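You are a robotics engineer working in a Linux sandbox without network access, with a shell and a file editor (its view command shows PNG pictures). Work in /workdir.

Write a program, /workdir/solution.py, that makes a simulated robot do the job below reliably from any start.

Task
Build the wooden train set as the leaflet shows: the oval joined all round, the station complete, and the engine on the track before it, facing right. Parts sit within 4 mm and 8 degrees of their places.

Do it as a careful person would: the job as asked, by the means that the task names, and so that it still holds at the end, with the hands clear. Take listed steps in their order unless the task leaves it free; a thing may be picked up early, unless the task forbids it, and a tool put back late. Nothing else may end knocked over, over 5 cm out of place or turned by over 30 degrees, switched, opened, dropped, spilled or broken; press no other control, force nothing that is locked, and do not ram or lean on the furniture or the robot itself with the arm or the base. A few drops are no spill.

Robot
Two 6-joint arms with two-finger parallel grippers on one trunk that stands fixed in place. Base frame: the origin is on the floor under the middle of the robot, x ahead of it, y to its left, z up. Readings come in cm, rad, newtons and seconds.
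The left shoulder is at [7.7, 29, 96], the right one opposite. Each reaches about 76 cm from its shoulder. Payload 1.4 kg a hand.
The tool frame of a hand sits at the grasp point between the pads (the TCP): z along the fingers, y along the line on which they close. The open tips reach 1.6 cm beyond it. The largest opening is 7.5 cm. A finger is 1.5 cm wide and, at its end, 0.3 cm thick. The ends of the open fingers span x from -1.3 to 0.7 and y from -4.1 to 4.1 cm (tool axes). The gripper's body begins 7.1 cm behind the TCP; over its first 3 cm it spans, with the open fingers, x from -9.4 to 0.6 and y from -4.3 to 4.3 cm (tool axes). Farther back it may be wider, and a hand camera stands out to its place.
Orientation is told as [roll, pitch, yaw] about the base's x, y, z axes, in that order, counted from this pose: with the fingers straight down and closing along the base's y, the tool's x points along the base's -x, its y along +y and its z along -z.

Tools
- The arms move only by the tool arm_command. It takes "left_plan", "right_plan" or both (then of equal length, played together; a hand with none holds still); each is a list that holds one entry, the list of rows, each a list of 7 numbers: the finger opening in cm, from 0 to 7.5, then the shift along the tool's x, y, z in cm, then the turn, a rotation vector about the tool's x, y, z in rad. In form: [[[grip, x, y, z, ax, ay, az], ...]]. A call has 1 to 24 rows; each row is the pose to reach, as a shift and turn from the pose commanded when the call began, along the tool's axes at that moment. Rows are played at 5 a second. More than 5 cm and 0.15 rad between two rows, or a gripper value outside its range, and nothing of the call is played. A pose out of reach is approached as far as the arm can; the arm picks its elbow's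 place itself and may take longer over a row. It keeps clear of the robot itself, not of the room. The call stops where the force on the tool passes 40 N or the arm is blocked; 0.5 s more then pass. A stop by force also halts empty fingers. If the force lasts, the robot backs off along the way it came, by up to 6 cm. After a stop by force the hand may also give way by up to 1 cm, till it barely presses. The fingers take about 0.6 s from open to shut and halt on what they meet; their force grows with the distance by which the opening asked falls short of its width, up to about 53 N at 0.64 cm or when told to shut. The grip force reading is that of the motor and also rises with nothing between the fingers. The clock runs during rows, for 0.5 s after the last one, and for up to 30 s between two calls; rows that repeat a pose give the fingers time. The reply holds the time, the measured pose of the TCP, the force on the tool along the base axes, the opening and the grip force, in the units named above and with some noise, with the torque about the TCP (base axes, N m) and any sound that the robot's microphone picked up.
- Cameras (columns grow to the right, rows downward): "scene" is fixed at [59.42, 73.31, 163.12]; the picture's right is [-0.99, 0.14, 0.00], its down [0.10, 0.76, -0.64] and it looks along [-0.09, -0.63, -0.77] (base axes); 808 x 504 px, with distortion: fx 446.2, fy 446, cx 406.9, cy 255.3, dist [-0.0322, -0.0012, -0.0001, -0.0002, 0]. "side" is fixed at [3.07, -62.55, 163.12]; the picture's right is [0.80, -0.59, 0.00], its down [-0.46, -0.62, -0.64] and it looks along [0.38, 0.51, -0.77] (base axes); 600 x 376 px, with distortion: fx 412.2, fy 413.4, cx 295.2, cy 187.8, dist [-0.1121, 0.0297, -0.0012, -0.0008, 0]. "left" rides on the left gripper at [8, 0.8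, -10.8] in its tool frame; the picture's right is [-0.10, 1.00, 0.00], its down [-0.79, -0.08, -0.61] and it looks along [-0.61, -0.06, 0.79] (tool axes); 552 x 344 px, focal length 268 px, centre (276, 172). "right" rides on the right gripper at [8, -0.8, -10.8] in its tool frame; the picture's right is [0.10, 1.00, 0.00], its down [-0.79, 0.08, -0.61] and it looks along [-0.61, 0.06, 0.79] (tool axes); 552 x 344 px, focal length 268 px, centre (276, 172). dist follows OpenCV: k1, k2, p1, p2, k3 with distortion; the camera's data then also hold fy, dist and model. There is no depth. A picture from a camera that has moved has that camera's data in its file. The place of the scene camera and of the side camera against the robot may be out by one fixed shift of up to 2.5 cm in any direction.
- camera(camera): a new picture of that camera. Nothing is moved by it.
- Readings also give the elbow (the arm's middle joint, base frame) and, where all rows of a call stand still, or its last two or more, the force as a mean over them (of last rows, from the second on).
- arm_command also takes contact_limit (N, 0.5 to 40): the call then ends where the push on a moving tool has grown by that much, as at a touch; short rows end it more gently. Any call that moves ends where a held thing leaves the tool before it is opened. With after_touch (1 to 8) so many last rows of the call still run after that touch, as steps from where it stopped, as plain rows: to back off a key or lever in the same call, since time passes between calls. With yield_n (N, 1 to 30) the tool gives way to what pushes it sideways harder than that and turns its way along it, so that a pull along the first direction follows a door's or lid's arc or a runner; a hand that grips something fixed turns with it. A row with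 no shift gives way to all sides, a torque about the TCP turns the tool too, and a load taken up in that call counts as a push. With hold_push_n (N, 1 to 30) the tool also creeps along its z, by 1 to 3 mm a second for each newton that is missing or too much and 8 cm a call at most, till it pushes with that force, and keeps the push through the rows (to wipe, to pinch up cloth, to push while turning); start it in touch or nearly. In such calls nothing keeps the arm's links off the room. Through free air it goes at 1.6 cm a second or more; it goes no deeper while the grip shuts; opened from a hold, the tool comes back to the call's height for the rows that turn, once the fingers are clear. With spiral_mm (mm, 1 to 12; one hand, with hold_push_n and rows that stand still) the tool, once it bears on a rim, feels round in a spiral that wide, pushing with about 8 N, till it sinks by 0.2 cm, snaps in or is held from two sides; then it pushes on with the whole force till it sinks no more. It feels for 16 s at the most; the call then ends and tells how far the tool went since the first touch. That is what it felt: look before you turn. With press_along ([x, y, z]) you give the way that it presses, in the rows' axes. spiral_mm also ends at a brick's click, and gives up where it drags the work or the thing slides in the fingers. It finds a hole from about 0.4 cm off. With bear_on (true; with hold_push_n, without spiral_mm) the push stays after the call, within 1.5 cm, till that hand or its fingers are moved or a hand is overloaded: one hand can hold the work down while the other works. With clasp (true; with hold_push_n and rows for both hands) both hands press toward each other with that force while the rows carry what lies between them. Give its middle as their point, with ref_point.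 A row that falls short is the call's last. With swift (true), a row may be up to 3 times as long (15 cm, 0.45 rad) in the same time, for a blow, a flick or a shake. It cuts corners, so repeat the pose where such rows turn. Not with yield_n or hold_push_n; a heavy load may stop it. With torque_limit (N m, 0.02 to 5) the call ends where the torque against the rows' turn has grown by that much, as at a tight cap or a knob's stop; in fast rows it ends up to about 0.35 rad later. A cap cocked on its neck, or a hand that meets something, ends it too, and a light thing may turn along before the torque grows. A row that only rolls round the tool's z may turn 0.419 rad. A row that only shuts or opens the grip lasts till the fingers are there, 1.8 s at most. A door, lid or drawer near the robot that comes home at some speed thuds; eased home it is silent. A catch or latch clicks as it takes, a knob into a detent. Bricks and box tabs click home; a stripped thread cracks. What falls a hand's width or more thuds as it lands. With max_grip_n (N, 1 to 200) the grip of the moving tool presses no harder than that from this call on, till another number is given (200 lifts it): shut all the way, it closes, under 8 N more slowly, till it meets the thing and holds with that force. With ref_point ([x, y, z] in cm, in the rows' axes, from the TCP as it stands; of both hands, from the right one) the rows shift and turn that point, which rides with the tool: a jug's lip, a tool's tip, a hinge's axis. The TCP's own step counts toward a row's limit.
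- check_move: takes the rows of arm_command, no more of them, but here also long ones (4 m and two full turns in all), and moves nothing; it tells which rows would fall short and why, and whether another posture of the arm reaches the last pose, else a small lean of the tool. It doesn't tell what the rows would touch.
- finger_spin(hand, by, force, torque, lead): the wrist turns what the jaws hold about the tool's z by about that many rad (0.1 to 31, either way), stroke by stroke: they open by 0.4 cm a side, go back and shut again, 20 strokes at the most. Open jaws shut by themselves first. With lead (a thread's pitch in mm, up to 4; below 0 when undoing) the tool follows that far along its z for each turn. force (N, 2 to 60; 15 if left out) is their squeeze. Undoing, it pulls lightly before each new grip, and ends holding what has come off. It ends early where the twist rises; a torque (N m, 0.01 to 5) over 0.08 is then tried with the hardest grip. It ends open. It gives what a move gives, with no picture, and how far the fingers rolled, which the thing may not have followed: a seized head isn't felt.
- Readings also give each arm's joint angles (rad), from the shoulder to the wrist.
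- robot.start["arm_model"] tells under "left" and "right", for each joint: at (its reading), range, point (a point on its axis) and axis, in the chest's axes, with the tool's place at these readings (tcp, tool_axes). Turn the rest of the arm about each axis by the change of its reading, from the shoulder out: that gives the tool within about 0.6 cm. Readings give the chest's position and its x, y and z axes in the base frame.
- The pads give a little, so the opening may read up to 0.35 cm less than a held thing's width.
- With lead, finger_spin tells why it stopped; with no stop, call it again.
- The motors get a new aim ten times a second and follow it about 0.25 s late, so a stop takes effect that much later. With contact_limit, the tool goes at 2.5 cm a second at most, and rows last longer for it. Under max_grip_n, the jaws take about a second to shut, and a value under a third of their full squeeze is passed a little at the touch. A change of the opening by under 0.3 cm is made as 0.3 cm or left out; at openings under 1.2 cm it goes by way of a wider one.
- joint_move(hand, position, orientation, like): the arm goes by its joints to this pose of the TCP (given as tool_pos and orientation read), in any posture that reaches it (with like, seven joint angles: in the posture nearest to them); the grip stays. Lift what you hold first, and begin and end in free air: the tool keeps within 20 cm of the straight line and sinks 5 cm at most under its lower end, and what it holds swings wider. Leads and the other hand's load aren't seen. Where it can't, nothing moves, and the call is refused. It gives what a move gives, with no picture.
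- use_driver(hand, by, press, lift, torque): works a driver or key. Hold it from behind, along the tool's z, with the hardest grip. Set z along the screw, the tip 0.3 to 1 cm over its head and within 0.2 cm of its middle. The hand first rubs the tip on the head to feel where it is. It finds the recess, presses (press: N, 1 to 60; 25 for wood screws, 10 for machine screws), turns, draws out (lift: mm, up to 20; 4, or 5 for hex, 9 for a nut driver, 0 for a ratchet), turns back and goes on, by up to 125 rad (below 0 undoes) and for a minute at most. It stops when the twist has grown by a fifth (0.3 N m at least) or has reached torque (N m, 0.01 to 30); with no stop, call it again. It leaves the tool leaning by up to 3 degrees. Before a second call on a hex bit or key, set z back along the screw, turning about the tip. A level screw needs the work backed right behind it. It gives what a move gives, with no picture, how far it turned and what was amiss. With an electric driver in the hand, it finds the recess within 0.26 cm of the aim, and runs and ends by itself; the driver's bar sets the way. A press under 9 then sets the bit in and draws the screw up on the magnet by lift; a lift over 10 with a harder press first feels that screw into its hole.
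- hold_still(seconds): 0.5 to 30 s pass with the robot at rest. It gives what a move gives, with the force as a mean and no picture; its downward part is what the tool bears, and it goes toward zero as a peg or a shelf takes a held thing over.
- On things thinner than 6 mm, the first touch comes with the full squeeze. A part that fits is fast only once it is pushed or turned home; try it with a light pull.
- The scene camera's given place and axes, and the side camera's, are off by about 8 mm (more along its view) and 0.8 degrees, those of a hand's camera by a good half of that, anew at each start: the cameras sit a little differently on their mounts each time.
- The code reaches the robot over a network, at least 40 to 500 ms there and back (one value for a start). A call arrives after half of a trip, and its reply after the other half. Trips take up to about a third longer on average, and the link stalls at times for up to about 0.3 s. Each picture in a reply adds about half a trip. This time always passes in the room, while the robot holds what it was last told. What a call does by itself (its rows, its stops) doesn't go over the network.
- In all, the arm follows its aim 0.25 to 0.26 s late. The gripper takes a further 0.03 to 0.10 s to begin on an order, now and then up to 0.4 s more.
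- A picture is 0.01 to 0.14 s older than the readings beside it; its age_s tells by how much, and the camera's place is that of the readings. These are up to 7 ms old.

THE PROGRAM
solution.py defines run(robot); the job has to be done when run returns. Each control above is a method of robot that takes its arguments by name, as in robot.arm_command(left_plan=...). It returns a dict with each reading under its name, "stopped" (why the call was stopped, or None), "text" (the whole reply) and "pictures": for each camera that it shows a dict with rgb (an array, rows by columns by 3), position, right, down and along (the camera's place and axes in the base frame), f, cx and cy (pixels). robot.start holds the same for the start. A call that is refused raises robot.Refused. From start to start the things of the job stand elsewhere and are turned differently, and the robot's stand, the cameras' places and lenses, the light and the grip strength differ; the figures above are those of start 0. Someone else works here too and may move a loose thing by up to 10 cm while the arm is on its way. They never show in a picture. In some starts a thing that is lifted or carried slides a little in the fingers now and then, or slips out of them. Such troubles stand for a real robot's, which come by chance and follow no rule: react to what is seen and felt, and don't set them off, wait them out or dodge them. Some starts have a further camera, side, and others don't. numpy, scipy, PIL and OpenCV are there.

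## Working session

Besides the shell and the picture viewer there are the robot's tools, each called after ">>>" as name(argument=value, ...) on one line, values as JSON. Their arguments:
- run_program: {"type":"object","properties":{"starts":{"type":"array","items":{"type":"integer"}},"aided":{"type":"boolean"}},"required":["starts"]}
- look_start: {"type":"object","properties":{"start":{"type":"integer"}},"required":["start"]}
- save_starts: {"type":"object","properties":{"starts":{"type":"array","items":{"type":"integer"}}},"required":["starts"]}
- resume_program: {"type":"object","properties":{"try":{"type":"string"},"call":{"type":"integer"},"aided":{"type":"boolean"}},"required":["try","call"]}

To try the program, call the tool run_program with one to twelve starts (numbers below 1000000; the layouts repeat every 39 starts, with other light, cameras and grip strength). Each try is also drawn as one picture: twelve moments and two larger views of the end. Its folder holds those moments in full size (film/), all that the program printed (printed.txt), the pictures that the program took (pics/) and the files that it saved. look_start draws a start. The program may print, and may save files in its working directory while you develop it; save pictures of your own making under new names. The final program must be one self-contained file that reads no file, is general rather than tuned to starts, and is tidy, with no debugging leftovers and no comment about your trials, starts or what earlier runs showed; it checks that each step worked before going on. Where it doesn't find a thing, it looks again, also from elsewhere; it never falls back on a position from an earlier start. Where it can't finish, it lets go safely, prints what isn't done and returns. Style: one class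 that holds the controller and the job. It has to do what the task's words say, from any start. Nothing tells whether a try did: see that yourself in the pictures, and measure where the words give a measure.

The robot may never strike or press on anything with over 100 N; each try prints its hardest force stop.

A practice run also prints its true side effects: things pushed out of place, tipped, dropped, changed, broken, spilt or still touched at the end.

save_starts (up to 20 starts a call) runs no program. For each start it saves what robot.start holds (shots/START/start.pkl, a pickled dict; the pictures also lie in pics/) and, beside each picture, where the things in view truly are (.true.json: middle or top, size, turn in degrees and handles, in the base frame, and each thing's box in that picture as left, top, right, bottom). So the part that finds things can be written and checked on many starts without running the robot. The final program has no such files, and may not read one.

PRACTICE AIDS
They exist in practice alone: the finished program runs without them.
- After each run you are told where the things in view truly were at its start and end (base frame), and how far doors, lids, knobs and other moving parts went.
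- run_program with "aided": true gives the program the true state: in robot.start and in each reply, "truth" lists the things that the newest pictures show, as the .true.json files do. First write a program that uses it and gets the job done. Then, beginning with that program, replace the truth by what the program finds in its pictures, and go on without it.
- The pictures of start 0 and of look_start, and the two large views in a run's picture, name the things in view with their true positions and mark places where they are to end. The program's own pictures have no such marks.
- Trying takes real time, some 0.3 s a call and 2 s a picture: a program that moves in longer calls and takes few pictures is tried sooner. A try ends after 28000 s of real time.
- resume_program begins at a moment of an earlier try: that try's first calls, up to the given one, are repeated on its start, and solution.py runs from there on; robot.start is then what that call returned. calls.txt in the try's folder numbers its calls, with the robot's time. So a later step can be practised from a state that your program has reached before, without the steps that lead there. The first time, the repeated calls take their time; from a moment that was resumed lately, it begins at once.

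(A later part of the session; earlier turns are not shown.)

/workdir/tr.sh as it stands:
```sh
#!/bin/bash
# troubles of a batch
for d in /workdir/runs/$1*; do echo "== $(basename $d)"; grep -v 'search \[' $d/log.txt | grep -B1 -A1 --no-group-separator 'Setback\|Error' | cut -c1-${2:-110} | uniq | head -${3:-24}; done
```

>>> run_program(starts=[139,140,141,143,144,145,148,149,150,151,153,154])

```text
start 139: the program ran to its end; ended at 1032 s after 700 calls; force stops 0; side effects: none; picture: runs/043_start139/film.png
truly, at the start (base frame, cm): toy station middle [47.0, 6.2, 74.9], turned -17.0 degrees; curved track middle [66.2, -12.9, 74.6], turned 86.0 degrees; curved track middle [58.4, -15.1, 74.6], turned 79.0 degrees; curved track middle [46.6, -25.4, 74.6], turned -95.0 degrees; curved track middle [42.4, -12.1, 74.6], turned -74.0 degrees; straight track middle [55.5, -38.6, 74.6], turned 99.0 degrees; curved track middle [60.8, 43.5, 74.6], turned -6.0 degrees; curved track middle [57.4, 27.3, 74.6], turned -84.0 degrees; curved track middle [48.1, 27.0, 74.6], turned -70.0 degrees; curved track middle [37.1, 25.4, 74.6], turned -86.0 degrees; toy engine middle [47.1, 56.9, 76.6], turned 92.0 degrees; roof post middle [73.6, -15.3, 77.0], turned -158.0 degrees; roof post middle [49.3, -13.8, 77.0], turned 173.0 degrees; toy signal middle [61.2, -37.1, 77.5], turned -106.0 degrees; toy tree middle [40.9, 45.1, 77.3], turned 122.0 degrees; toy tree middle [63.1, -44.8, 77.3], turned 71.0 degrees
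truly, at the end (base frame, cm): toy station middle [39.6, -1.8, 74.9], turned -89.0 degrees; curved track middle [35.6, 8.7, 74.6], turned -112.0 degrees; curved track middle [49.2, -17.7, 74.6], turned 24.0 degrees; curved track middle [36.1, -13.2, 74.6], turned -67.0 degrees; curved track middle [41.8, -18.2, 74.6], turned -22.0 degrees; straight track middle [55.0, -0.5, 74.6], turned 91.0 degrees; curved track middle [40.6, 14.3, 74.6], turned -157.0 degrees; curved track middle [48.0, 14.6, 74.6], turned 158.0 degrees; curved track middle [54.2, -12.1, 74.6], turned 68.0 degrees; curved track middle [53.7, 9.9, 74.6], turned 115.0 degrees; toy engine middle [34.9, -1.8, 77.5], turned -89.0 degrees; roof post middle [40.9, -4.7, 77.5], turned -128.0 degrees; roof post middle [40.8, 1.3, 77.5], turned -56.0 degrees; toy signal middle [38.9, -9.3, 78.0], turned -90.0 degrees; toy tree middle [44.7, 5.9, 77.8], turned -146.0 degrees; toy tree middle [44.8, -9.2, 77.8], turned -30.0 degrees
1 retries;  [700 t=1032] END sta 0.0/0.0/0, cur 0.6/-0.1/0, cur 1.1/-0.1/0, cur 0.7/-0.2/0, cur 0.3/-0.2/0, str 2.0/-0.2/0, cur 2.0/-0.3/1, cur 0.9/-0.1/0, cur 1.3/-0.1/0, cur 1.1/-0.0/0, eng 0.6/0.1/0, sig 1.0/-0.1/1, tre 0.2/0.0/0, tre 0.7/-0.0/0, pos 0.7/-0.0/0, pos 0.6/-0.0/0, roo 0.8/-0.0/1

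start 140: the program ran to its end; ended at 693 s after 528 calls; force stops 0; side effects: none; picture: runs/043_start140/film.png
truly, at the start (base frame, cm): toy station middle [36.4, 16.8, 74.9], turned -36.0 degrees; curved track middle [49.4, -20.0, 74.6], turned 118.0 degrees; curved track middle [35.5, -5.2, 74.6], turned 0.0 degrees; curved track middle [34.6, -18.2, 74.6], turned 93.0 degrees; curved track middle [23.3, -19.6, 74.6], turned -111.0 degrees; straight track middle [27.9, -29.7, 74.6], turned 1.0 degrees; curved track middle [62.4, 35.3, 74.6], turned -113.0 degrees; curved track middle [47.6, 43.8, 74.6], turned 44.0 degrees; curved track middle [35.6, 42.8, 74.6], turned 103.0 degrees; curved track middle [25.4, 42.8, 74.6], turned -117.0 degrees; toy engine middle [27.2, 60.2, 76.6], turned -13.0 degrees; roof post middle [48.6, -32.0, 77.0], turned 73.0 degrees; roof post middle [49.6, -8.9, 77.0], turned 7.0 degrees; toy signal middle [57.8, -21.8, 77.5], turned -69.0 degrees; toy tree middle [48.4, 59.5, 77.3], turned -16.0 degrees; toy tree middle [46.6, -42.9, 77.3], turned 52.0 degrees
truly, at the end (base frame, cm): toy station middle [30.7, 4.0, 74.9], turned -90.0 degrees; curved track middle [40.1, -12.1, 74.6], turned 22.0 degrees; curved track middle [32.6, -12.5, 74.6], turned -23.0 degrees; curved track middle [27.1, -7.4, 74.6], turned -68.0 degrees; curved track middle [26.8, 14.5, 74.6], turned -113.0 degrees; straight track middle [46.0, 4.8, 74.6], turned 90.0 degrees; curved track middle [31.9, 20.1, 74.6], turned -157.0 degrees; curved track middle [39.4, 20.4, 74.6], turned 157.0 degrees; curved track middle [45.2, -6.5, 74.6], turned 68.0 degrees; curved track middle [45.0, 15.3, 74.6], turned 112.0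 degrees; toy engine middle [25.9, 4.0, 77.6], turned -90.0 degrees; roof post middle [31.9, 6.9, 77.5], turned 136.0 degrees; roof post middle [32.0, 1.0, 77.5], turned 163.0 degrees; toy signal middle [29.9, -3.5, 78.0], turned -90.0 degrees; toy tree middle [35.9, -3.6, 77.8], turned 70.0 degrees; toy tree middle [35.9, 11.4, 77.8], turned 127.0 degrees
0 retries;  [528 t=693] END sta 0.0/0.0/0, cur 0.6/0.0/0, cur 0.6/0.0/0, cur 0.4/0.0/0, cur 1.3/-0.0/0, str 0.6/-0.2/0, cur 1.2/-0.1/0, cur 0.9/-0.1/0, cur 1.1/0.0/0, cur 0.5/0.1/0, eng 0.7/-0.0/0, sig 0.1/-0.0/0, tre 0.6/-0.1/0, tre 0.6/-0.0/0, pos 0.2/-0.0/0, pos 0.1/0.0/0, roo 1.3/0.1/1

start 141: the program ran to its end; ended at 808 s after 479 calls; force stops 0; side effects: none; picture: runs/043_start141/film.png
truly, at the start (base frame, cm): toy station middle [37.2, 5.5, 74.9], turned -90.0 degrees; curved track middle [61.0, -24.2, 74.6], turned -170.0 degrees; curved track middle [47.4, -22.1, 74.6], turned 55.0 degrees; curved track middle [38.2, -24.0, 74.6], turned -92.0 degrees; curved track middle [28.8, -19.6, 74.6], turned -77.0 degrees; straight track middle [43.2, -34.4, 74.6], turned 9.0 degrees; curved track middle [59.1, 27.3, 74.6], turned 82.0 degrees; curved track middle [44.5, 30.0, 74.6], turned -94.0 degrees; curved track middle [36.4, 32.2, 74.6], turned 90.0 degrees; curved track middle [27.8, 24.8, 74.6], turned -83.0 degrees; toy engine middle [28.2, 42.5, 76.6], turned 23.0 degrees; roof post middle [60.3, -6.3, 77.0], turned 48.0 degrees; roof post middle [55.6, -4.3, 77.0], turned 153.0 degrees; toy signal middle [62.3, -31.9, 77.5], turned -66.0 degrees; toy tree middle [44.3, 41.2, 77.3], turned -104.0 degrees; toy tree middle [72.4, -31.7, 77.3], turned 26.0 degrees
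truly, at the end (base frame, cm): toy station middle [32.2, 4.3, 74.9], turned -90.0 degrees; curved track middle [28.3, 14.9, 74.6], turned -112.0 degrees; curved track middle [34.2, -12.1, 74.6], turned -22.0 degrees; curved track middle [46.7, -6.2, 74.6], turned 67.0 degrees; curved track middle [41.7, -11.8, 74.6], turned 22.0 degrees; straight track middle [47.6, 5.2, 74.6], turned 90.0 degrees; curved track middle [33.2, 20.4, 74.6], turned -157.0 degrees; curved track middle [28.7, -7.0, 74.6], turned -67.0 degrees; curved track middle [46.3, 15.8, 74.6], turned 113.0 degrees; curved track middle [40.7, 20.8, 74.6], turned 158.0 degrees; toy engine middle [27.4, 4.2, 77.6], turned -89.0 degrees; roof post middle [33.4, 1.3, 77.5], turned -38.0 degrees; roof post middle [33.4, 7.2, 77.5], turned -113.0 degrees; toy signal middle [31.5, -3.2, 78.0], turned -90.0 degrees; toy tree middle [37.4, 11.9, 77.8], turned 88.0 degrees; toy tree middle [37.4, -3.3, 77.8], turned -57.0 degrees
0 retries;  [479 t=808] END sta 0.0/0.0/0, cur 0.8/0.1/0, cur 0.1/0.0/0, cur 1.0/-0.1/1, cur 0.9/-0.1/1, str 1.1/-0.0/0, cur 1.3/-0.0/0, cur 0.9/0.0/0, cur 1.2/0.1/0, cur 0.6/0.0/1, eng 0.6/0.1/0, sig 0.3/-0.0/0, tre 0.4/-0.0/0, tre 1.1/-0.1/0, pos 0.7/0.0/0, pos 0.0/0.0/0, roo 0.2/-0.1/0

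start 143: the program ran to its end; ended at 683 s after 556 calls; force stops 0; side effects: none; picture: runs/043_start143/film.png
truly, at the start (base frame, cm): toy station middle [48.6, -1.2, 74.9], turned 9.0 degrees; curved track middle [58.9, -17.5, 74.6], turned 46.0 degrees; curved track middle [43.5, -31.4, 74.6], turned 71.0 degrees; curved track middle [38.4, -16.4, 74.6], turned 35.0 degrees; curved track middle [32.8, -28.9, 74.6], turned -96.0 degrees; straight track middle [40.9, -42.5, 74.6], turned -4.0 degrees; curved track middle [66.1, 23.9, 74.6], turned 86.0 degrees; curved track middle [51.5, 21.1, 74.6], turned -99.0 degrees; curved track middle [43.0, 27.1, 74.6], turned 94.0 degrees; curved track middle [34.7, 27.6, 74.6], turned -102.0 degrees; toy engine middle [45.2, 44.6, 76.6], turned -137.0 degrees; roof post middle [33.1, -50.9, 77.0], turned 103.0 degrees; roof post middle [67.4, -40.5, 77.0], turned -104.0 degrees; toy signal middle [51.9, -44.4, 77.5], turned -95.0 degrees; toy tree middle [66.3, 2.7, 77.3], turned 1.0 degrees; toy tree middle [65.4, -51.4, 77.3], turned 90.0 degrees
truly, at the end (base frame, cm): toy station middle [35.2, -6.4, 74.9], turned -91.0 degrees; curved track middle [49.5, -17.0, 74.6], turned 68.0 degrees; curved track middle [36.9, -22.8, 74.6], turned -23.0 degrees; curved track middle [44.5, -22.6, 74.6], turned 21.0 degrees; curved track middle [31.6, -17.7, 74.6], turned -68.0 degrees; straight track middle [50.5, -5.5, 74.6], turned 89.0 degrees; curved track middle [31.5, 4.2, 74.6], turned -113.0 degrees; curved track middle [36.4, 9.7, 74.6], turned -158.0 degrees; curved track middle [43.9, 10.0, 74.6], turned 156.0 degrees; curved track middle [49.5, 4.9, 74.6], turned 112.0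 degrees; toy engine middle [30.3, -6.5, 77.6], turned -90.0 degrees; roof post middle [36.3, -3.4, 77.5], turned 43.0 degrees; roof post middle [36.3, -9.4, 77.5], turned -95.0 degrees; toy signal middle [34.3, -13.9, 78.0], turned -91.0 degrees; toy tree middle [40.2, -14.0, 77.8], turned -78.0 degrees; toy tree middle [40.4, 1.0, 77.8], turned 19.0 degrees
0 retries;  [556 t=683] END sta 0.0/0.0/0, cur 1.2/-0.0/0, cur 0.7/-0.0/0, cur 1.2/-0.0/1, cur 0.7/-0.1/1, str 1.4/-0.1/0, cur 1.2/0.0/0, cur 0.7/0.0/1, cur 0.7/0.0/1, cur 1.4/0.1/0, eng 1.4/0.3/1, sig 1.1/-0.0/0, tre 0.8/-0.1/0, tre 1.0/-0.0/0, pos 0.8/-0.0/0, pos 0.5/0.0/0, roo 0.1/1.2/1

start 144: the program ran to its end; ended at 939 s after 642 calls; force stops 0; side effects: none; picture: runs/043_start144/film.png
truly, at the start (base frame, cm): toy station middle [38.7, 18.6, 74.9], turned -107.0 degrees; curved track middle [67.7, -13.3, 74.6], turned 10.0 degrees; curved track middle [39.5, -6.3, 74.6], turned 61.0 degrees; curved track middle [45.8, -18.9, 74.6], turned 164.0 degrees; curved track middle [27.7, -2.6, 74.6], turned -95.0 degrees; straight track middle [36.8, -27.3, 74.6], turned -6.0 degrees; curved track middle [64.2, 47.9, 74.6], turned -83.0 degrees; curved track middle [50.7, 39.6, 74.6], turned 96.0 degrees; curved track middle [38.4, 40.3, 74.6], turned 77.0 degrees; curved track middle [26.4, 38.7, 74.6], turned -89.0 degrees; toy engine middle [29.2, 56.2, 76.6], turned 165.0 degrees; roof post middle [51.5, -31.7, 77.0], turned 151.0 degrees; roof post middle [24.3, -30.8, 77.0], turned -64.0 degrees; toy signal middle [54.3, -24.7, 77.5], turned -70.0 degrees; toy tree middle [71.0, 47.1, 77.3], turned -85.0 degrees; toy tree middle [44.9, -38.9, 77.3], turned -92.0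 degrees
truly, at the end (base frame, cm): toy station middle [32.6, 2.1, 74.9], turned -90.0 degrees; curved track middle [33.6, 18.2, 74.6], turned -157.0 degrees; curved track middle [46.6, 13.6, 74.6], turned 113.0 degrees; curved track middle [42.2, -14.0, 74.6], turned 23.0 degrees; curved track middle [29.1, -9.2, 74.6], turned -67.0 degrees; straight track middle [47.9, 3.1, 74.6], turned 91.0 degrees; curved track middle [28.6, 12.6, 74.6], turned -111.0 degrees; curved track middle [47.2, -8.4, 74.6], turned 68.0 degrees; curved track middle [34.7, -14.3, 74.6], turned -22.0 degrees; curved track middle [41.0, 18.6, 74.6], turned 158.0 degrees; toy engine middle [27.9, 2.1, 77.6], turned -89.0 degrees; roof post middle [33.8, 5.1, 77.5], turned -142.0 degrees; roof post middle [33.8, -0.9, 77.5], turned -28.0 degrees; toy signal middle [32.0, -5.4, 78.0], turned -89.0 degrees; toy tree middle [37.9, -5.3, 77.8], turned -130.0 degrees; toy tree middle [37.8, 9.7, 77.8], turned 161.0 degrees
2 retries;  [642 t=939] END sta 0.0/0.0/0, cur 0.2/0.2/0, cur 0.3/-0.0/0, cur 1.6/0.0/0, cur 1.5/-0.1/0, str 0.8/-0.1/1, cur 0.2/-0.1/1, cur 0.5/-0.1/0, cur 0.6/-0.1/0, cur 0.7/0.1/1, eng 0.3/0.3/0, sig 1.0/0.1/0, tre 0.1/-0.1/0, tre 0.6/-0.1/0, pos 0.5/-0.0/0, pos 0.4/0.0/0, roo 0.4/-0.1/0

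start 145: the program ran to its end; ended at 910 s after 552 calls; force stops 0; side effects: none; picture: runs/043_start145/film.png
truly, at the start (base frame, cm): toy station middle [38.1, 11.3, 74.9], turned 105.0 degrees; curved track middle [55.6, -15.9, 74.6], turned 87.0 degrees; curved track middle [47.5, -15.1, 74.6], turned 73.0 degrees; curved track middle [37.9, -19.9, 74.6], turned -105.0 degrees; curved track middle [29.1, -20.6, 74.6], turned -93.0 degrees; straight track middle [39.9, -47.9, 74.6], turned 80.0 degrees; curved track middle [56.9, 17.2, 74.6], turned 27.0 degrees; curved track middle [55.7, 30.2, 74.6], turned -76.0 degrees; curved track middle [42.3, 30.2, 74.6], turned 105.0 degrees; curved track middle [30.4, 34.7, 74.6], turned -60.0 degrees; toy engine middle [28.6, 49.9, 76.6], turned 103.0 degrees; roof post middle [58.7, 5.7, 77.0], turned 0.0 degrees; roof post middle [66.8, -31.9, 77.0], turned 139.0 degrees; toy signal middle [48.0, -33.5, 77.5], turned -81.0 degrees; toy tree middle [58.6, 45.6, 77.3], turned 21.0 degrees; toy tree middle [66.1, -23.7, 77.3], turned -40.0 degrees
truly, at the end (base frame, cm): toy station middle [30.7, 5.8, 74.9], turned -89.0 degrees; curved track middle [26.7, 16.3, 74.6], turned -112.0 degrees; curved track middle [32.9, -10.6, 74.6], turned -22.0 degrees; curved track middle [40.4, -10.2, 74.6], turned 24.0 degrees; curved track middle [45.4, -4.5, 74.6], turned 69.0 degrees; straight track middle [46.0, 7.0, 74.6], turned 91.0 degrees; curved track middle [31.7, 21.9, 74.6], turned -157.0 degrees; curved track middle [39.1, 22.4, 74.6], turned 159.0 degrees; curved track middle [44.7, 17.4, 74.6], turned 114.0 degrees; curved track middle [27.3, -5.6, 74.6], turned -67.0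 degrees; toy engine middle [25.9, 5.8, 77.6], turned -89.0 degrees; roof post middle [31.9, 8.8, 77.5], turned 139.0 degrees; toy signal middle [30.0, -1.8, 78.0], turned -89.0 degrees; toy tree middle [35.9, 13.3, 77.8], turned -83.0 degrees; toy tree middle [36.0, -1.6, 77.8], turned -16.0 degrees; station roof middle [31.9, 5.8, 81.0], turned -89.0 degrees
1 retries;  [552 t=910] END sta 0.0/0.0/0, cur 0.7/0.1/0, cur 0.7/-0.1/0, cur 1.1/-0.1/0, cur 1.5/-0.0/1, str 1.8/0.2/0, cur 1.8/0.2/1, cur 1.4/0.1/1, cur 1.2/0.2/0, cur 0.4/0.2/0, eng 0.7/-0.1/0, sig 1.2/-0.1/0, tre 0.6/-0.0/0, tre 0.6/-0.1/0, pos 0.6/-0.0/0, pos 0.5/-0.0/0, roo 0.8/-0.1/1

start 148: the program ran to its end; ended at 650 s after 560 calls; force stops 0; side effects: none; picture: runs/043_start148/film.png
truly, at the start (base frame, cm): toy station middle [26.4, 4.4, 74.9], turned -81.0 degrees; curved track middle [57.1, -16.3, 74.6], turned 26.0 degrees; curved track middle [39.1, -22.5, 74.6], turned -10.0 degrees; curved track middle [34.5, -12.8, 74.6], turned -92.0 degrees; curved track middle [23.1, -17.3, 74.6], turned -97.0 degrees; straight track middle [25.8, -31.6, 74.6], turned 8.0 degrees; curved track middle [46.3, 38.9, 74.6], turned -159.0 degrees; curved track middle [35.7, 37.3, 74.6], turned -98.0 degrees; curved track middle [27.5, 40.2, 74.6], turned 80.0 degrees; curved track middle [19.4, 41.0, 74.6], turned -78.0 degrees; toy engine middle [20.6, 54.5, 76.6], turned 125.0 degrees; roof post middle [51.6, -27.4, 77.0], turned 101.0 degrees; roof post middle [47.8, 6.7, 77.0], turned 150.0 degrees; toy signal middle [41.6, -33.8, 77.5], turned -91.0 degrees; toy tree middle [27.8, 50.9, 77.3], turned 38.0 degrees; toy tree middle [45.8, -10.6, 77.3], turned -157.0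 degrees
truly, at the end (base frame, cm): toy station middle [30.8, -5.6, 74.9], turned -89.0 degrees; curved track middle [45.5, -16.1, 74.6], turned 68.0 degrees; curved track middle [27.4, -17.0, 74.6], turned -66.0 degrees; curved track middle [33.0, -22.1, 74.6], turned -21.0 degrees; curved track middle [40.6, -21.6, 74.6], turned 23.0 degrees; straight track middle [46.3, -4.6, 74.6], turned 91.0 degrees; curved track middle [39.2, 10.9, 74.6], turned 158.0 degrees; curved track middle [44.8, 5.9, 74.6], turned 114.0 degrees; curved track middle [31.6, 10.4, 74.6], turned -156.0 degrees; curved track middle [26.7, 4.8, 74.6], turned -111.0 degrees; toy engine middle [26.0, -5.9, 77.6], turned -90.0 degrees; roof post middle [32.0, -8.7, 77.5], turned -113.0 degrees; roof post middle [31.9, -2.6, 77.5], turned 26.0 degrees; toy signal middle [30.1, -13.2, 78.0], turned -89.0 degrees; toy tree middle [35.9, 2.0, 77.8], turned 77.0 degrees; toy tree middle [36.2, -13.0, 77.8], turned -148.0 degrees
1 retries;  [560 t=650] END sta 0.0/0.0/0, cur 1.0/-0.0/0, cur 0.7/-0.0/0, cur 0.9/-0.0/0, cur 1.3/-0.0/0, str 2.1/0.0/0, cur 1.1/0.0/1, cur 1.0/0.0/0, cur 0.5/-0.1/0, cur 0.5/0.0/1, eng 1.6/0.4/1, sig 0.6/-0.1/1, tre 1.0/0.0/0, tre 0.0/0.2/0, pos 0.4/-0.0/0, pos 0.2/-0.0/0, roo 1.0/0.8/0

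start 149: the program ran to its end; ended at 695 s after 579 calls; force stops 0; side effects: none; picture: runs/043_start149/film.png
truly, at the start (base frame, cm): toy station middle [39.4, 0.6, 74.9], turned -56.0 degrees; curved track middle [55.3, -21.8, 74.6], turned -30.0 degrees; curved track middle [44.5, -18.0, 74.6], turned 108.0 degrees; curved track middle [33.6, -21.9, 74.6], turned -126.0 degrees; curved track middle [22.3, -23.1, 74.6], turned -104.0 degrees; straight track middle [33.0, -47.4, 74.6], turned -121.0 degrees; curved track middle [50.2, 32.9, 74.6], turned -31.0 degrees; curved track middle [41.4, 20.5, 74.6], turned 49.0 degrees; curved track middle [32.6, 38.2, 74.6], turned -81.0 degrees; curved track middle [28.4, 21.1, 74.6], turned -113.0 degrees; toy engine middle [22.7, 47.3, 76.6], turned -16.0 degrees; roof post middle [56.8, -6.3, 77.0], turned 161.0 degrees; roof post middle [21.5, -11.2, 77.0], turned 18.0 degrees; toy signal middle [49.6, -37.3, 77.5], turned -117.0 degrees; toy tree middle [52.5, 22.4, 77.3], turned -140.0 degrees; toy tree middle [44.7, -45.4, 77.3], turned -173.0 degrees
truly, at the end (base frame, cm): toy station middle [30.6, 6.1, 74.9], turned -91.0 degrees; curved track middle [39.7, -10.2, 74.6], turned 22.0 degrees; curved track middle [32.3, -10.3, 74.6], turned -23.0 degrees; curved track middle [31.9, 22.1, 74.6], turned -158.0 degrees; curved track middle [26.8, 16.7, 74.6], turned -113.0 degrees; straight track middle [45.9, 6.9, 74.6], turned 90.0 degrees; curved track middle [39.3, 22.5, 74.6], turned 157.0 degrees; curved track middle [44.8, 17.3, 74.6], turned 112.0 degrees; curved track middle [26.8, -5.3, 74.6], turned -68.0 degrees; curved track middle [44.9, -4.7, 74.6],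 turned 66.0 degrees; toy engine middle [25.8, 6.2, 77.5], turned -90.0 degrees; roof post middle [31.7, 3.0, 77.5], turned 101.0 degrees; roof post middle [31.8, 9.1, 77.5], turned -28.0 degrees; toy signal middle [29.7, -1.5, 78.0], turned -90.0 degrees; toy tree middle [35.8, 13.6, 77.8], turned -122.0 degrees; toy tree middle [35.6, -1.5, 77.8], turned -121.0 degrees
0 retries;  [579 t=695] END sta 0.0/0.0/0, cur 0.6/0.1/0, cur 0.3/0.0/0, cur 0.7/-0.1/0, cur 0.6/0.0/1, str 1.1/-0.0/0, cur 0.8/0.1/0, cur 1.5/0.1/0, cur 1.1/0.1/0, cur 0.8/0.1/0, eng 1.2/0.1/1, sig 0.7/-0.1/0, tre 0.7/0.0/0, tre 0.2/-0.2/0, pos 1.1/-0.0/0, pos 0.6/0.1/0, roo 0.6/0.1/1

start 150: the program ran to its end; ended at 770 s after 509 calls; force stops 0; side effects: none; picture: runs/043_start150/film.png
truly, at the start (base frame, cm): toy station middle [42.0, 5.7, 74.9], turned -88.0 degrees; curved track middle [60.2, -25.4, 74.6], turned 15.0 degrees; curved track middle [49.7, -19.1, 74.6], turned 89.0 degrees; curved track middle [40.6, -17.7, 74.6], turned -76.0 degrees; curved track middle [30.9, -10.9, 74.6], turned -82.0 degrees; straight track middle [31.6, -35.3, 74.6], turned -2.0 degrees; curved track middle [64.3, 37.6, 74.6], turned -81.0 degrees; curved track middle [48.1, 24.7, 74.6], turned 91.0 degrees; curved track middle [36.0, 28.6, 74.6], turned 99.0 degrees; curved track middle [28.0, 27.7, 74.6], turned -83.0 degrees; toy engine middle [36.1, 45.2, 76.6], turned -83.0 degrees; roof post middle [51.7, -47.7, 77.0], turned 105.0 degrees; roof post middle [55.9, -1.5, 77.0], turned -126.0 degrees; toy signal middle [47.5, -30.4, 77.5], turned -70.0 degrees; toy tree middle [55.3, 24.2, 77.3], turned -73.0 degrees; toy tree middle [48.1, -39.2, 77.3], turned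 -130.0 degrees
truly, at the end (base frame, cm): toy station middle [32.4, -3.9, 74.9], turned -90.0 degrees; curved track middle [46.7, -14.7, 74.6], turned 67.0 degrees; curved track middle [34.2, -20.3, 74.6], turned -23.0 degrees; curved track middle [28.7, -15.3, 74.6], turned -68.0 degrees; curved track middle [41.6, -20.2, 74.6], turned 22.0 degrees; straight track middle [47.7, -3.1, 74.6], turned 90.0 degrees; curved track middle [28.6, 6.7, 74.6], turned -113.0 degrees; curved track middle [33.7, 12.3, 74.6], turned -158.0 degrees; curved track middle [46.6, 7.4, 74.6], turned 112.0 degrees; curved track middle [41.2, 12.5, 74.6], turned 157.0 degrees; toy engine middle [27.5, -4.0, 77.6], turned -90.0 degrees; roof post middle [33.5, -1.0, 77.5], turned 5.0 degrees; roof post middle [33.5, -6.9, 77.5], turned -62.0 degrees; toy signal middle [31.5, -11.4, 78.0], turned -90.0 degrees; toy tree middle [37.5, -11.4, 77.8], turned -101.0 degrees; toy tree middle [37.6, 3.6, 77.8], turned 155.0 degrees
0 retries;  [509 t=770] END sta 0.0/0.0/0, cur 0.4/0.1/1, cur 0.4/0.0/1, cur 2.1/0.0/0, cur 1.6/0.0/0, str 0.6/-0.0/0, cur 1.2/0.0/0, cur 2.0/-0.1/0, cur 1.7/0.0/0, cur 1.5/0.1/0, eng 1.7/-0.1/0, sig 0.9/-0.0/1, tre 0.5/-0.1/0, tre 0.1/-0.1/0, pos 0.5/0.0/0, pos 0.2/0.0/0, roo 0.9/-0.2/1

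start 151: the program ran to its end; ended at 1032 s after 659 calls; force stops 0; side effects: none; picture: runs/043_start151/film.png
truly, at the start (base frame, cm): toy station middle [40.5, 4.2, 74.9], turned -82.0 degrees; curved track middle [61.6, -9.4, 74.6], turned 32.0 degrees; curved track middle [61.1, -20.9, 74.6], turned 83.0 degrees; curved track middle [48.6, -17.5, 74.6], turned -102.0 degrees; curved track middle [39.6, -23.6, 74.6], turned -67.0 degrees; straight track middle [40.1, -48.2, 74.6], turned 143.0 degrees; curved track middle [62.6, 29.7, 74.6], turned -17.0 degrees; curved track middle [51.5, 41.5, 74.6], turned -68.0 degrees; curved track middle [48.1, 26.3, 74.6], turned -36.0 degrees; curved track middle [38.3, 26.1, 74.6], turned -93.0 degrees; toy engine middle [41.9, 38.5, 76.6], turned -92.0 degrees; roof post middle [69.5, -44.6, 77.0], turned -127.0 degrees; roof post middle [63.2, -30.5, 77.0], turned -133.0 degrees; toy signal middle [72.5, -26.8, 77.5], turned -109.0 degrees; toy tree middle [67.5, 41.0, 77.3], turned -114.0 degrees; toy tree middle [51.7, -32.1, 77.3], turned -129.0 degrees
truly, at the end (base frame, cm): toy station middle [34.6, 6.0, 74.9], turned -89.0 degrees; curved track middle [49.3, -4.3, 74.6], turned 69.0 degrees; curved track middle [30.4, 16.5, 74.6], turned -111.0 degrees; curved track middle [44.4, -9.8, 74.6], turned 24.0 degrees; curved track middle [36.9, -10.4, 74.6], turned -22.0 degrees; straight track middle [49.9, 7.2, 74.6], turned 91.0 degrees; curved track middle [35.4, 22.1, 74.6], turned -158.0 degrees; curved track middle [43.0, 22.4, 74.6], turned 159.0 degrees; curved track middle [48.6, 17.6, 74.6], turned 114.0 degrees; curved track middle [31.3, -5.3, 74.6], turned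 -66.0 degrees; toy engine middle [29.8, 6.1, 77.6], turned -89.0 degrees; roof post middle [35.9, 3.0, 77.5], turned 66.0 degrees; roof post middle [35.7, 9.1, 77.5], turned -48.0 degrees; toy signal middle [34.0, -1.6, 78.0], turned -89.0 degrees; toy tree middle [39.9, -1.4, 77.8], turned 177.0 degrees; toy tree middle [39.6, 13.6, 77.8], turned -64.0 degrees
2 retries;  [659 t=1032] END sta 0.0/0.0/0, cur 0.8/0.1/1, cur 0.1/0.0/1, cur 0.5/0.0/0, cur 1.2/0.5/1, str 0.4/0.0/0, cur 0.5/0.1/0, cur 2.2/0.1/0, cur 0.2/0.1/2, cur 1.4/0.2/0, eng 1.6/0.0/0, sig 0.5/-0.1/1, tre 0.8/-0.0/0, tre 0.6/-0.1/0, pos 0.4/0.0/0, pos 0.1/0.0/0, roo 1.4/0.2/0

start 153: the program ran to its end; ended at 804 s after 681 calls; force stops 0; side effects: none; picture: runs/043_start153/film.png
truly, at the start (base frame, cm): toy station middle [35.6, 8.4, 74.9], turned -73.0 degrees; curved track middle [47.4, -8.0, 74.6], turned -22.0 degrees; curved track middle [38.8, -28.0, 74.6], turned 157.0 degrees; curved track middle [33.6, -11.7, 74.6], turned 87.0 degrees; curved track middle [23.5, -13.6, 74.6], turned -83.0 degrees; straight track middle [21.6, -31.1, 74.6], turned -83.0 degrees; curved track middle [51.6, 28.6, 74.6], turned 84.0 degrees; curved track middle [35.3, 28.2, 74.6], turned -156.0 degrees; curved track middle [38.7, 43.0, 74.6], turned 14.0 degrees; curved track middle [23.2, 38.2, 74.6], turned -88.0 degrees; toy engine middle [36.7, 53.4, 76.6], turned 151.0 degrees; roof post middle [57.0, -25.5, 77.0], turned -14.0 degrees; roof post middle [39.1, -34.7, 77.0], turned -35.0 degrees; toy signal middle [55.8, -14.1, 77.5], turned -71.0 degrees; toy tree middle [49.3, 60.3, 77.3], turned 18.0 degrees; toy tree middle [42.7, -19.4, 77.3], turned 79.0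 degrees
truly, at the end (base frame, cm): toy station middle [30.4, 6.4, 74.9], turned -90.0 degrees; curved track middle [39.9, -9.6, 74.6], turned 22.0 degrees; curved track middle [26.3, 17.0, 74.6], turned -111.0 degrees; curved track middle [26.9, -4.9, 74.6], turned -67.0 degrees; curved track middle [32.4, -9.9, 74.6], turned -21.0 degrees; straight track middle [45.8, 7.4, 74.6], turned 90.0 degrees; curved track middle [45.0, -4.0, 74.6], turned 67.0 degrees; curved track middle [44.5, 18.0, 74.6], turned 114.0 degrees; curved track middle [38.9, 22.9, 74.6], turned 159.0 degrees; curved track middle [31.3, 22.5, 74.6], turned -158.0 degrees; toy engine middle [25.6, 6.5, 77.6], turned -90.0 degrees; roof post middle [31.6, 3.5, 77.5], turned 71.0 degrees; roof post middle [31.6, 9.5, 77.5], turned -115.0 degrees; toy signal middle [29.6, -1.1, 78.0], turned -89.0 degrees; toy tree middle [35.6, -1.0, 77.8], turned -45.0 degrees; toy tree middle [35.5, 13.9, 77.8], turned 95.0 degrees
5 retries;  [681 t=804] END sta 0.0/0.0/0, cur 0.9/-0.0/0, cur 0.8/-0.0/1, cur 1.1/0.0/2, cur 2.2/-0.0/0, str 2.0/-0.0/0, cur 1.5/-0.1/1, cur 0.6/-0.0/1, cur 1.1/-0.1/0, cur 1.5/0.1/1, eng 1.1/0.1/0, sig 1.6/-0.0/0, tre 1.0/-0.2/0, tre 0.2/-0.0/0, pos 0.2/0.0/0, pos 0.5/0.0/0, roo 1.3/0.4/0

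start 154: the program ran to its end; ended at 730 s after 583 calls; force stops 0; side effects: none; picture: runs/043_start154/film.png
truly, at the start (base frame, cm): toy station middle [42.1, 14.6, 74.9], turned -39.0 degrees; curved track middle [59.5, -10.3, 74.6], turned 5.0 degrees; curved track middle [49.6, -9.0, 74.6], turned 91.0 degrees; curved track middle [42.6, -18.9, 74.6], turned -86.0 degrees; curved track middle [37.6, -5.6, 74.6], turned -85.0 degrees; straight track middle [38.9, -30.8, 74.6], turned 11.0 degrees; curved track middle [67.4, 34.1, 74.6], turned 155.0 degrees; curved track middle [55.9, 37.4, 74.6], turned -96.0 degrees; curved track middle [45.7, 37.6, 74.6], turned 84.0 degrees; curved track middle [31.8, 32.3, 74.6], turned -86.0 degrees; toy engine middle [30.9, 54.6, 76.6], turned 82.0 degrees; roof post middle [43.3, -10.4, 77.0], turned -55.0 degrees; roof post middle [61.8, -2.6, 77.0], turned -179.0 degrees; toy signal middle [49.9, -24.4, 77.5], turned -57.0 degrees; toy tree middle [39.3, 49.9, 77.3], turned -122.0 degrees; toy tree middle [52.5, -35.6, 77.3], turned -8.0 degrees
truly, at the end (base frame, cm): toy station middle [34.9, -5.6, 74.9], turned -90.0 degrees; curved track middle [44.2, -21.7, 74.6], turned 22.0 degrees; curved track middle [31.3, -17.0, 74.6], turned -68.0 degrees; curved track middle [36.7, -22.0, 74.6], turned -23.0 degrees; curved track middle [49.3, -16.2, 74.6], turned 68.0 degrees; straight track middle [50.1, -4.7, 74.6], turned 90.0 degrees; curved track middle [30.9, 5.0, 74.6], turned -112.0 degrees; curved track middle [35.9, 10.5, 74.6], turned -157.0 degrees; curved track middle [43.3, 10.9, 74.6], turned 157.0 degrees; curved track middle [48.9, 5.7, 74.6], turned 112.0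 degrees; toy engine middle [30.0, -5.5, 77.6], turned -90.0 degrees; roof post middle [36.1, -2.6, 77.5], turned 37.0 degrees; roof post middle [36.0, -8.6, 77.5], turned 102.0 degrees; toy signal middle [34.1, -13.1, 78.0], turned -90.0 degrees; toy tree middle [40.0, 2.0, 77.8], turned 24.0 degrees; toy tree middle [40.0, -13.0, 77.8], turned 31.0 degrees
1 retries;  [583 t=730] END sta 0.0/0.0/0, cur 1.4/0.0/0, cur 0.4/0.1/0, cur 1.6/-0.3/1, cur 0.9/0.3/1, str 0.2/0.2/0, cur 0.7/0.3/0, cur 1.5/0.2/1, cur 0.6/0.1/0, cur 1.0/0.1/1, eng 1.3/-0.1/0, sig 0.6/0.1/0, tre 0.8/-0.0/0, tre 0.6/0.0/0, pos 0.8/-0.0/0, pos 0.4/0.0/0, roo 0.6/-0.1/1
```

```bash
cd /workdir && ./tr.sh 043 130 12; grep -c "aside" runs/043*/log.txt
```

```text
== 043_start139
  [199] grip straight r d=[ 0.3  0.3 -0.5] rot=[-0.   0.  -0.1] q=0.99 w=5.46
Setback: the right arm was stopped: stopped in row 3 (right hand): the held thing left the tool; the commanded pose is now the mea
[203 t=305] lost straight [ 55.41 -39.39   0.  ]
== 043_start140
== 043_start141
== 043_start143
== 043_start144
[45 t=89] aside curve [39.88 -6.79] 1.44
Setback: the curve is not where it was expected
[52 t=98] aside curve [27.76 -2.  ] 1.83
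  [102] grip station l d=[-0.1 -0.4 -4.8] rot=[ 0.1 -0.2  0.1] q=0.99 w=5.76
Setback: the fingers did not close on the station as they should
[106 t=188] step 0 station [34.57 20.05] 1.44 True 0.0
== 043_start145
  [36] grip station l d=[ 0.5 -0.  -5.3] rot=[-0.2 -0.1  0. ] q=0.99 w=5.73
Setback: the fingers did not close on the station as they should
[40 t=72] step 0 station [42.98 12.24] 2.35 False 0.0
== 043_start148
  [72] grip station r d=[ 0.4 -0.5 -4.3] rot=[ 0.  -0.1  0. ] q=1.00 w=5.78
Setback: the fingers did not close on the station as they should
[76 t=105] step 0 station [21.8  3.6] 0.77 True 0.0
== 043_start149
== 043_start150
== 043_start151
  [42] grip station l d=[ 0.6  0.8 -5. ] rot=[ 0.1 -0.2  0.1] q=0.98 w=5.7
Setback: the fingers did not close on the station as they should
[46 t=84] step 0 station [34.88  3.4 ] 0.88 True 0.0
[130 t=203] step 4 curve [50.5  41.59] 2.47 True 0.0
Setback: the curve is not where it was expected
[138 t=219] step 4 curve [ 60.54 -10.16] 2.64 True 0.0
== 043_start153
  [94] lifted curve r d=[ 1.  -2.   0.2] rot=[-0.2 -0.4 -1.2] q=0.91 w=3.95
Setback: the right arm was stopped: stopped in row 9 (right hand): the held thing left the tool; the commanded pose is now the mea
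[97 t=121] lost curve [ 34.34 -19.5    0.  ]
  [190] lifted straight r d=[-1.3  1.3 -0.1] rot=[-0.1 -0.3  1.1] q=0.80 w=3.95
Setback: the right arm was stopped: stopped in row 7 (right hand): the held thing left the tool; the commanded pose is now the mea
[193 t=221] lost straight [ 28.81 -29.42   0.  ]
[288 t=330] step 7 curve [38.31 41.18] 0.33 True 0.0
Setback: the fingers do not get round the curve
[299 t=344] step 7 curve [38.31 41.17] 1.29 True 0.0
  [592] peck roof l d=[0.3 1.  7.8] rot=[-0.8 -0.8 -0.3] q=0.98 w=4.11
Setback: the roof does not go into its seat
[595 t=691] step 16 roof [31.83  6.42] 1.81 True 0.0
== 043_start154
  [97] grip station l d=[ 0.7 -0.1 -5. ] rot=[ 0.  -0.3 -0. ] q=1.00 w=5.72
Setback: the fingers did not close on the station as they should
[101 t=144] step 0 station [39.46 10.32] 1.34 True 0.0
runs/043_start139/log.txt:2
runs/043_start140/log.txt:1
runs/043_start141/log.txt:0
runs/043_start143/log.txt:2
runs/043_start144/log.txt:4
runs/043_start145/log.txt:0
runs/043_start148/log.txt:4
runs/043_start149/log.txt:1
runs/043_start150/log.txt:2
runs/043_start151/log.txt:1
runs/043_start153/log.txt:1
runs/043_start154/log.txt:3
```

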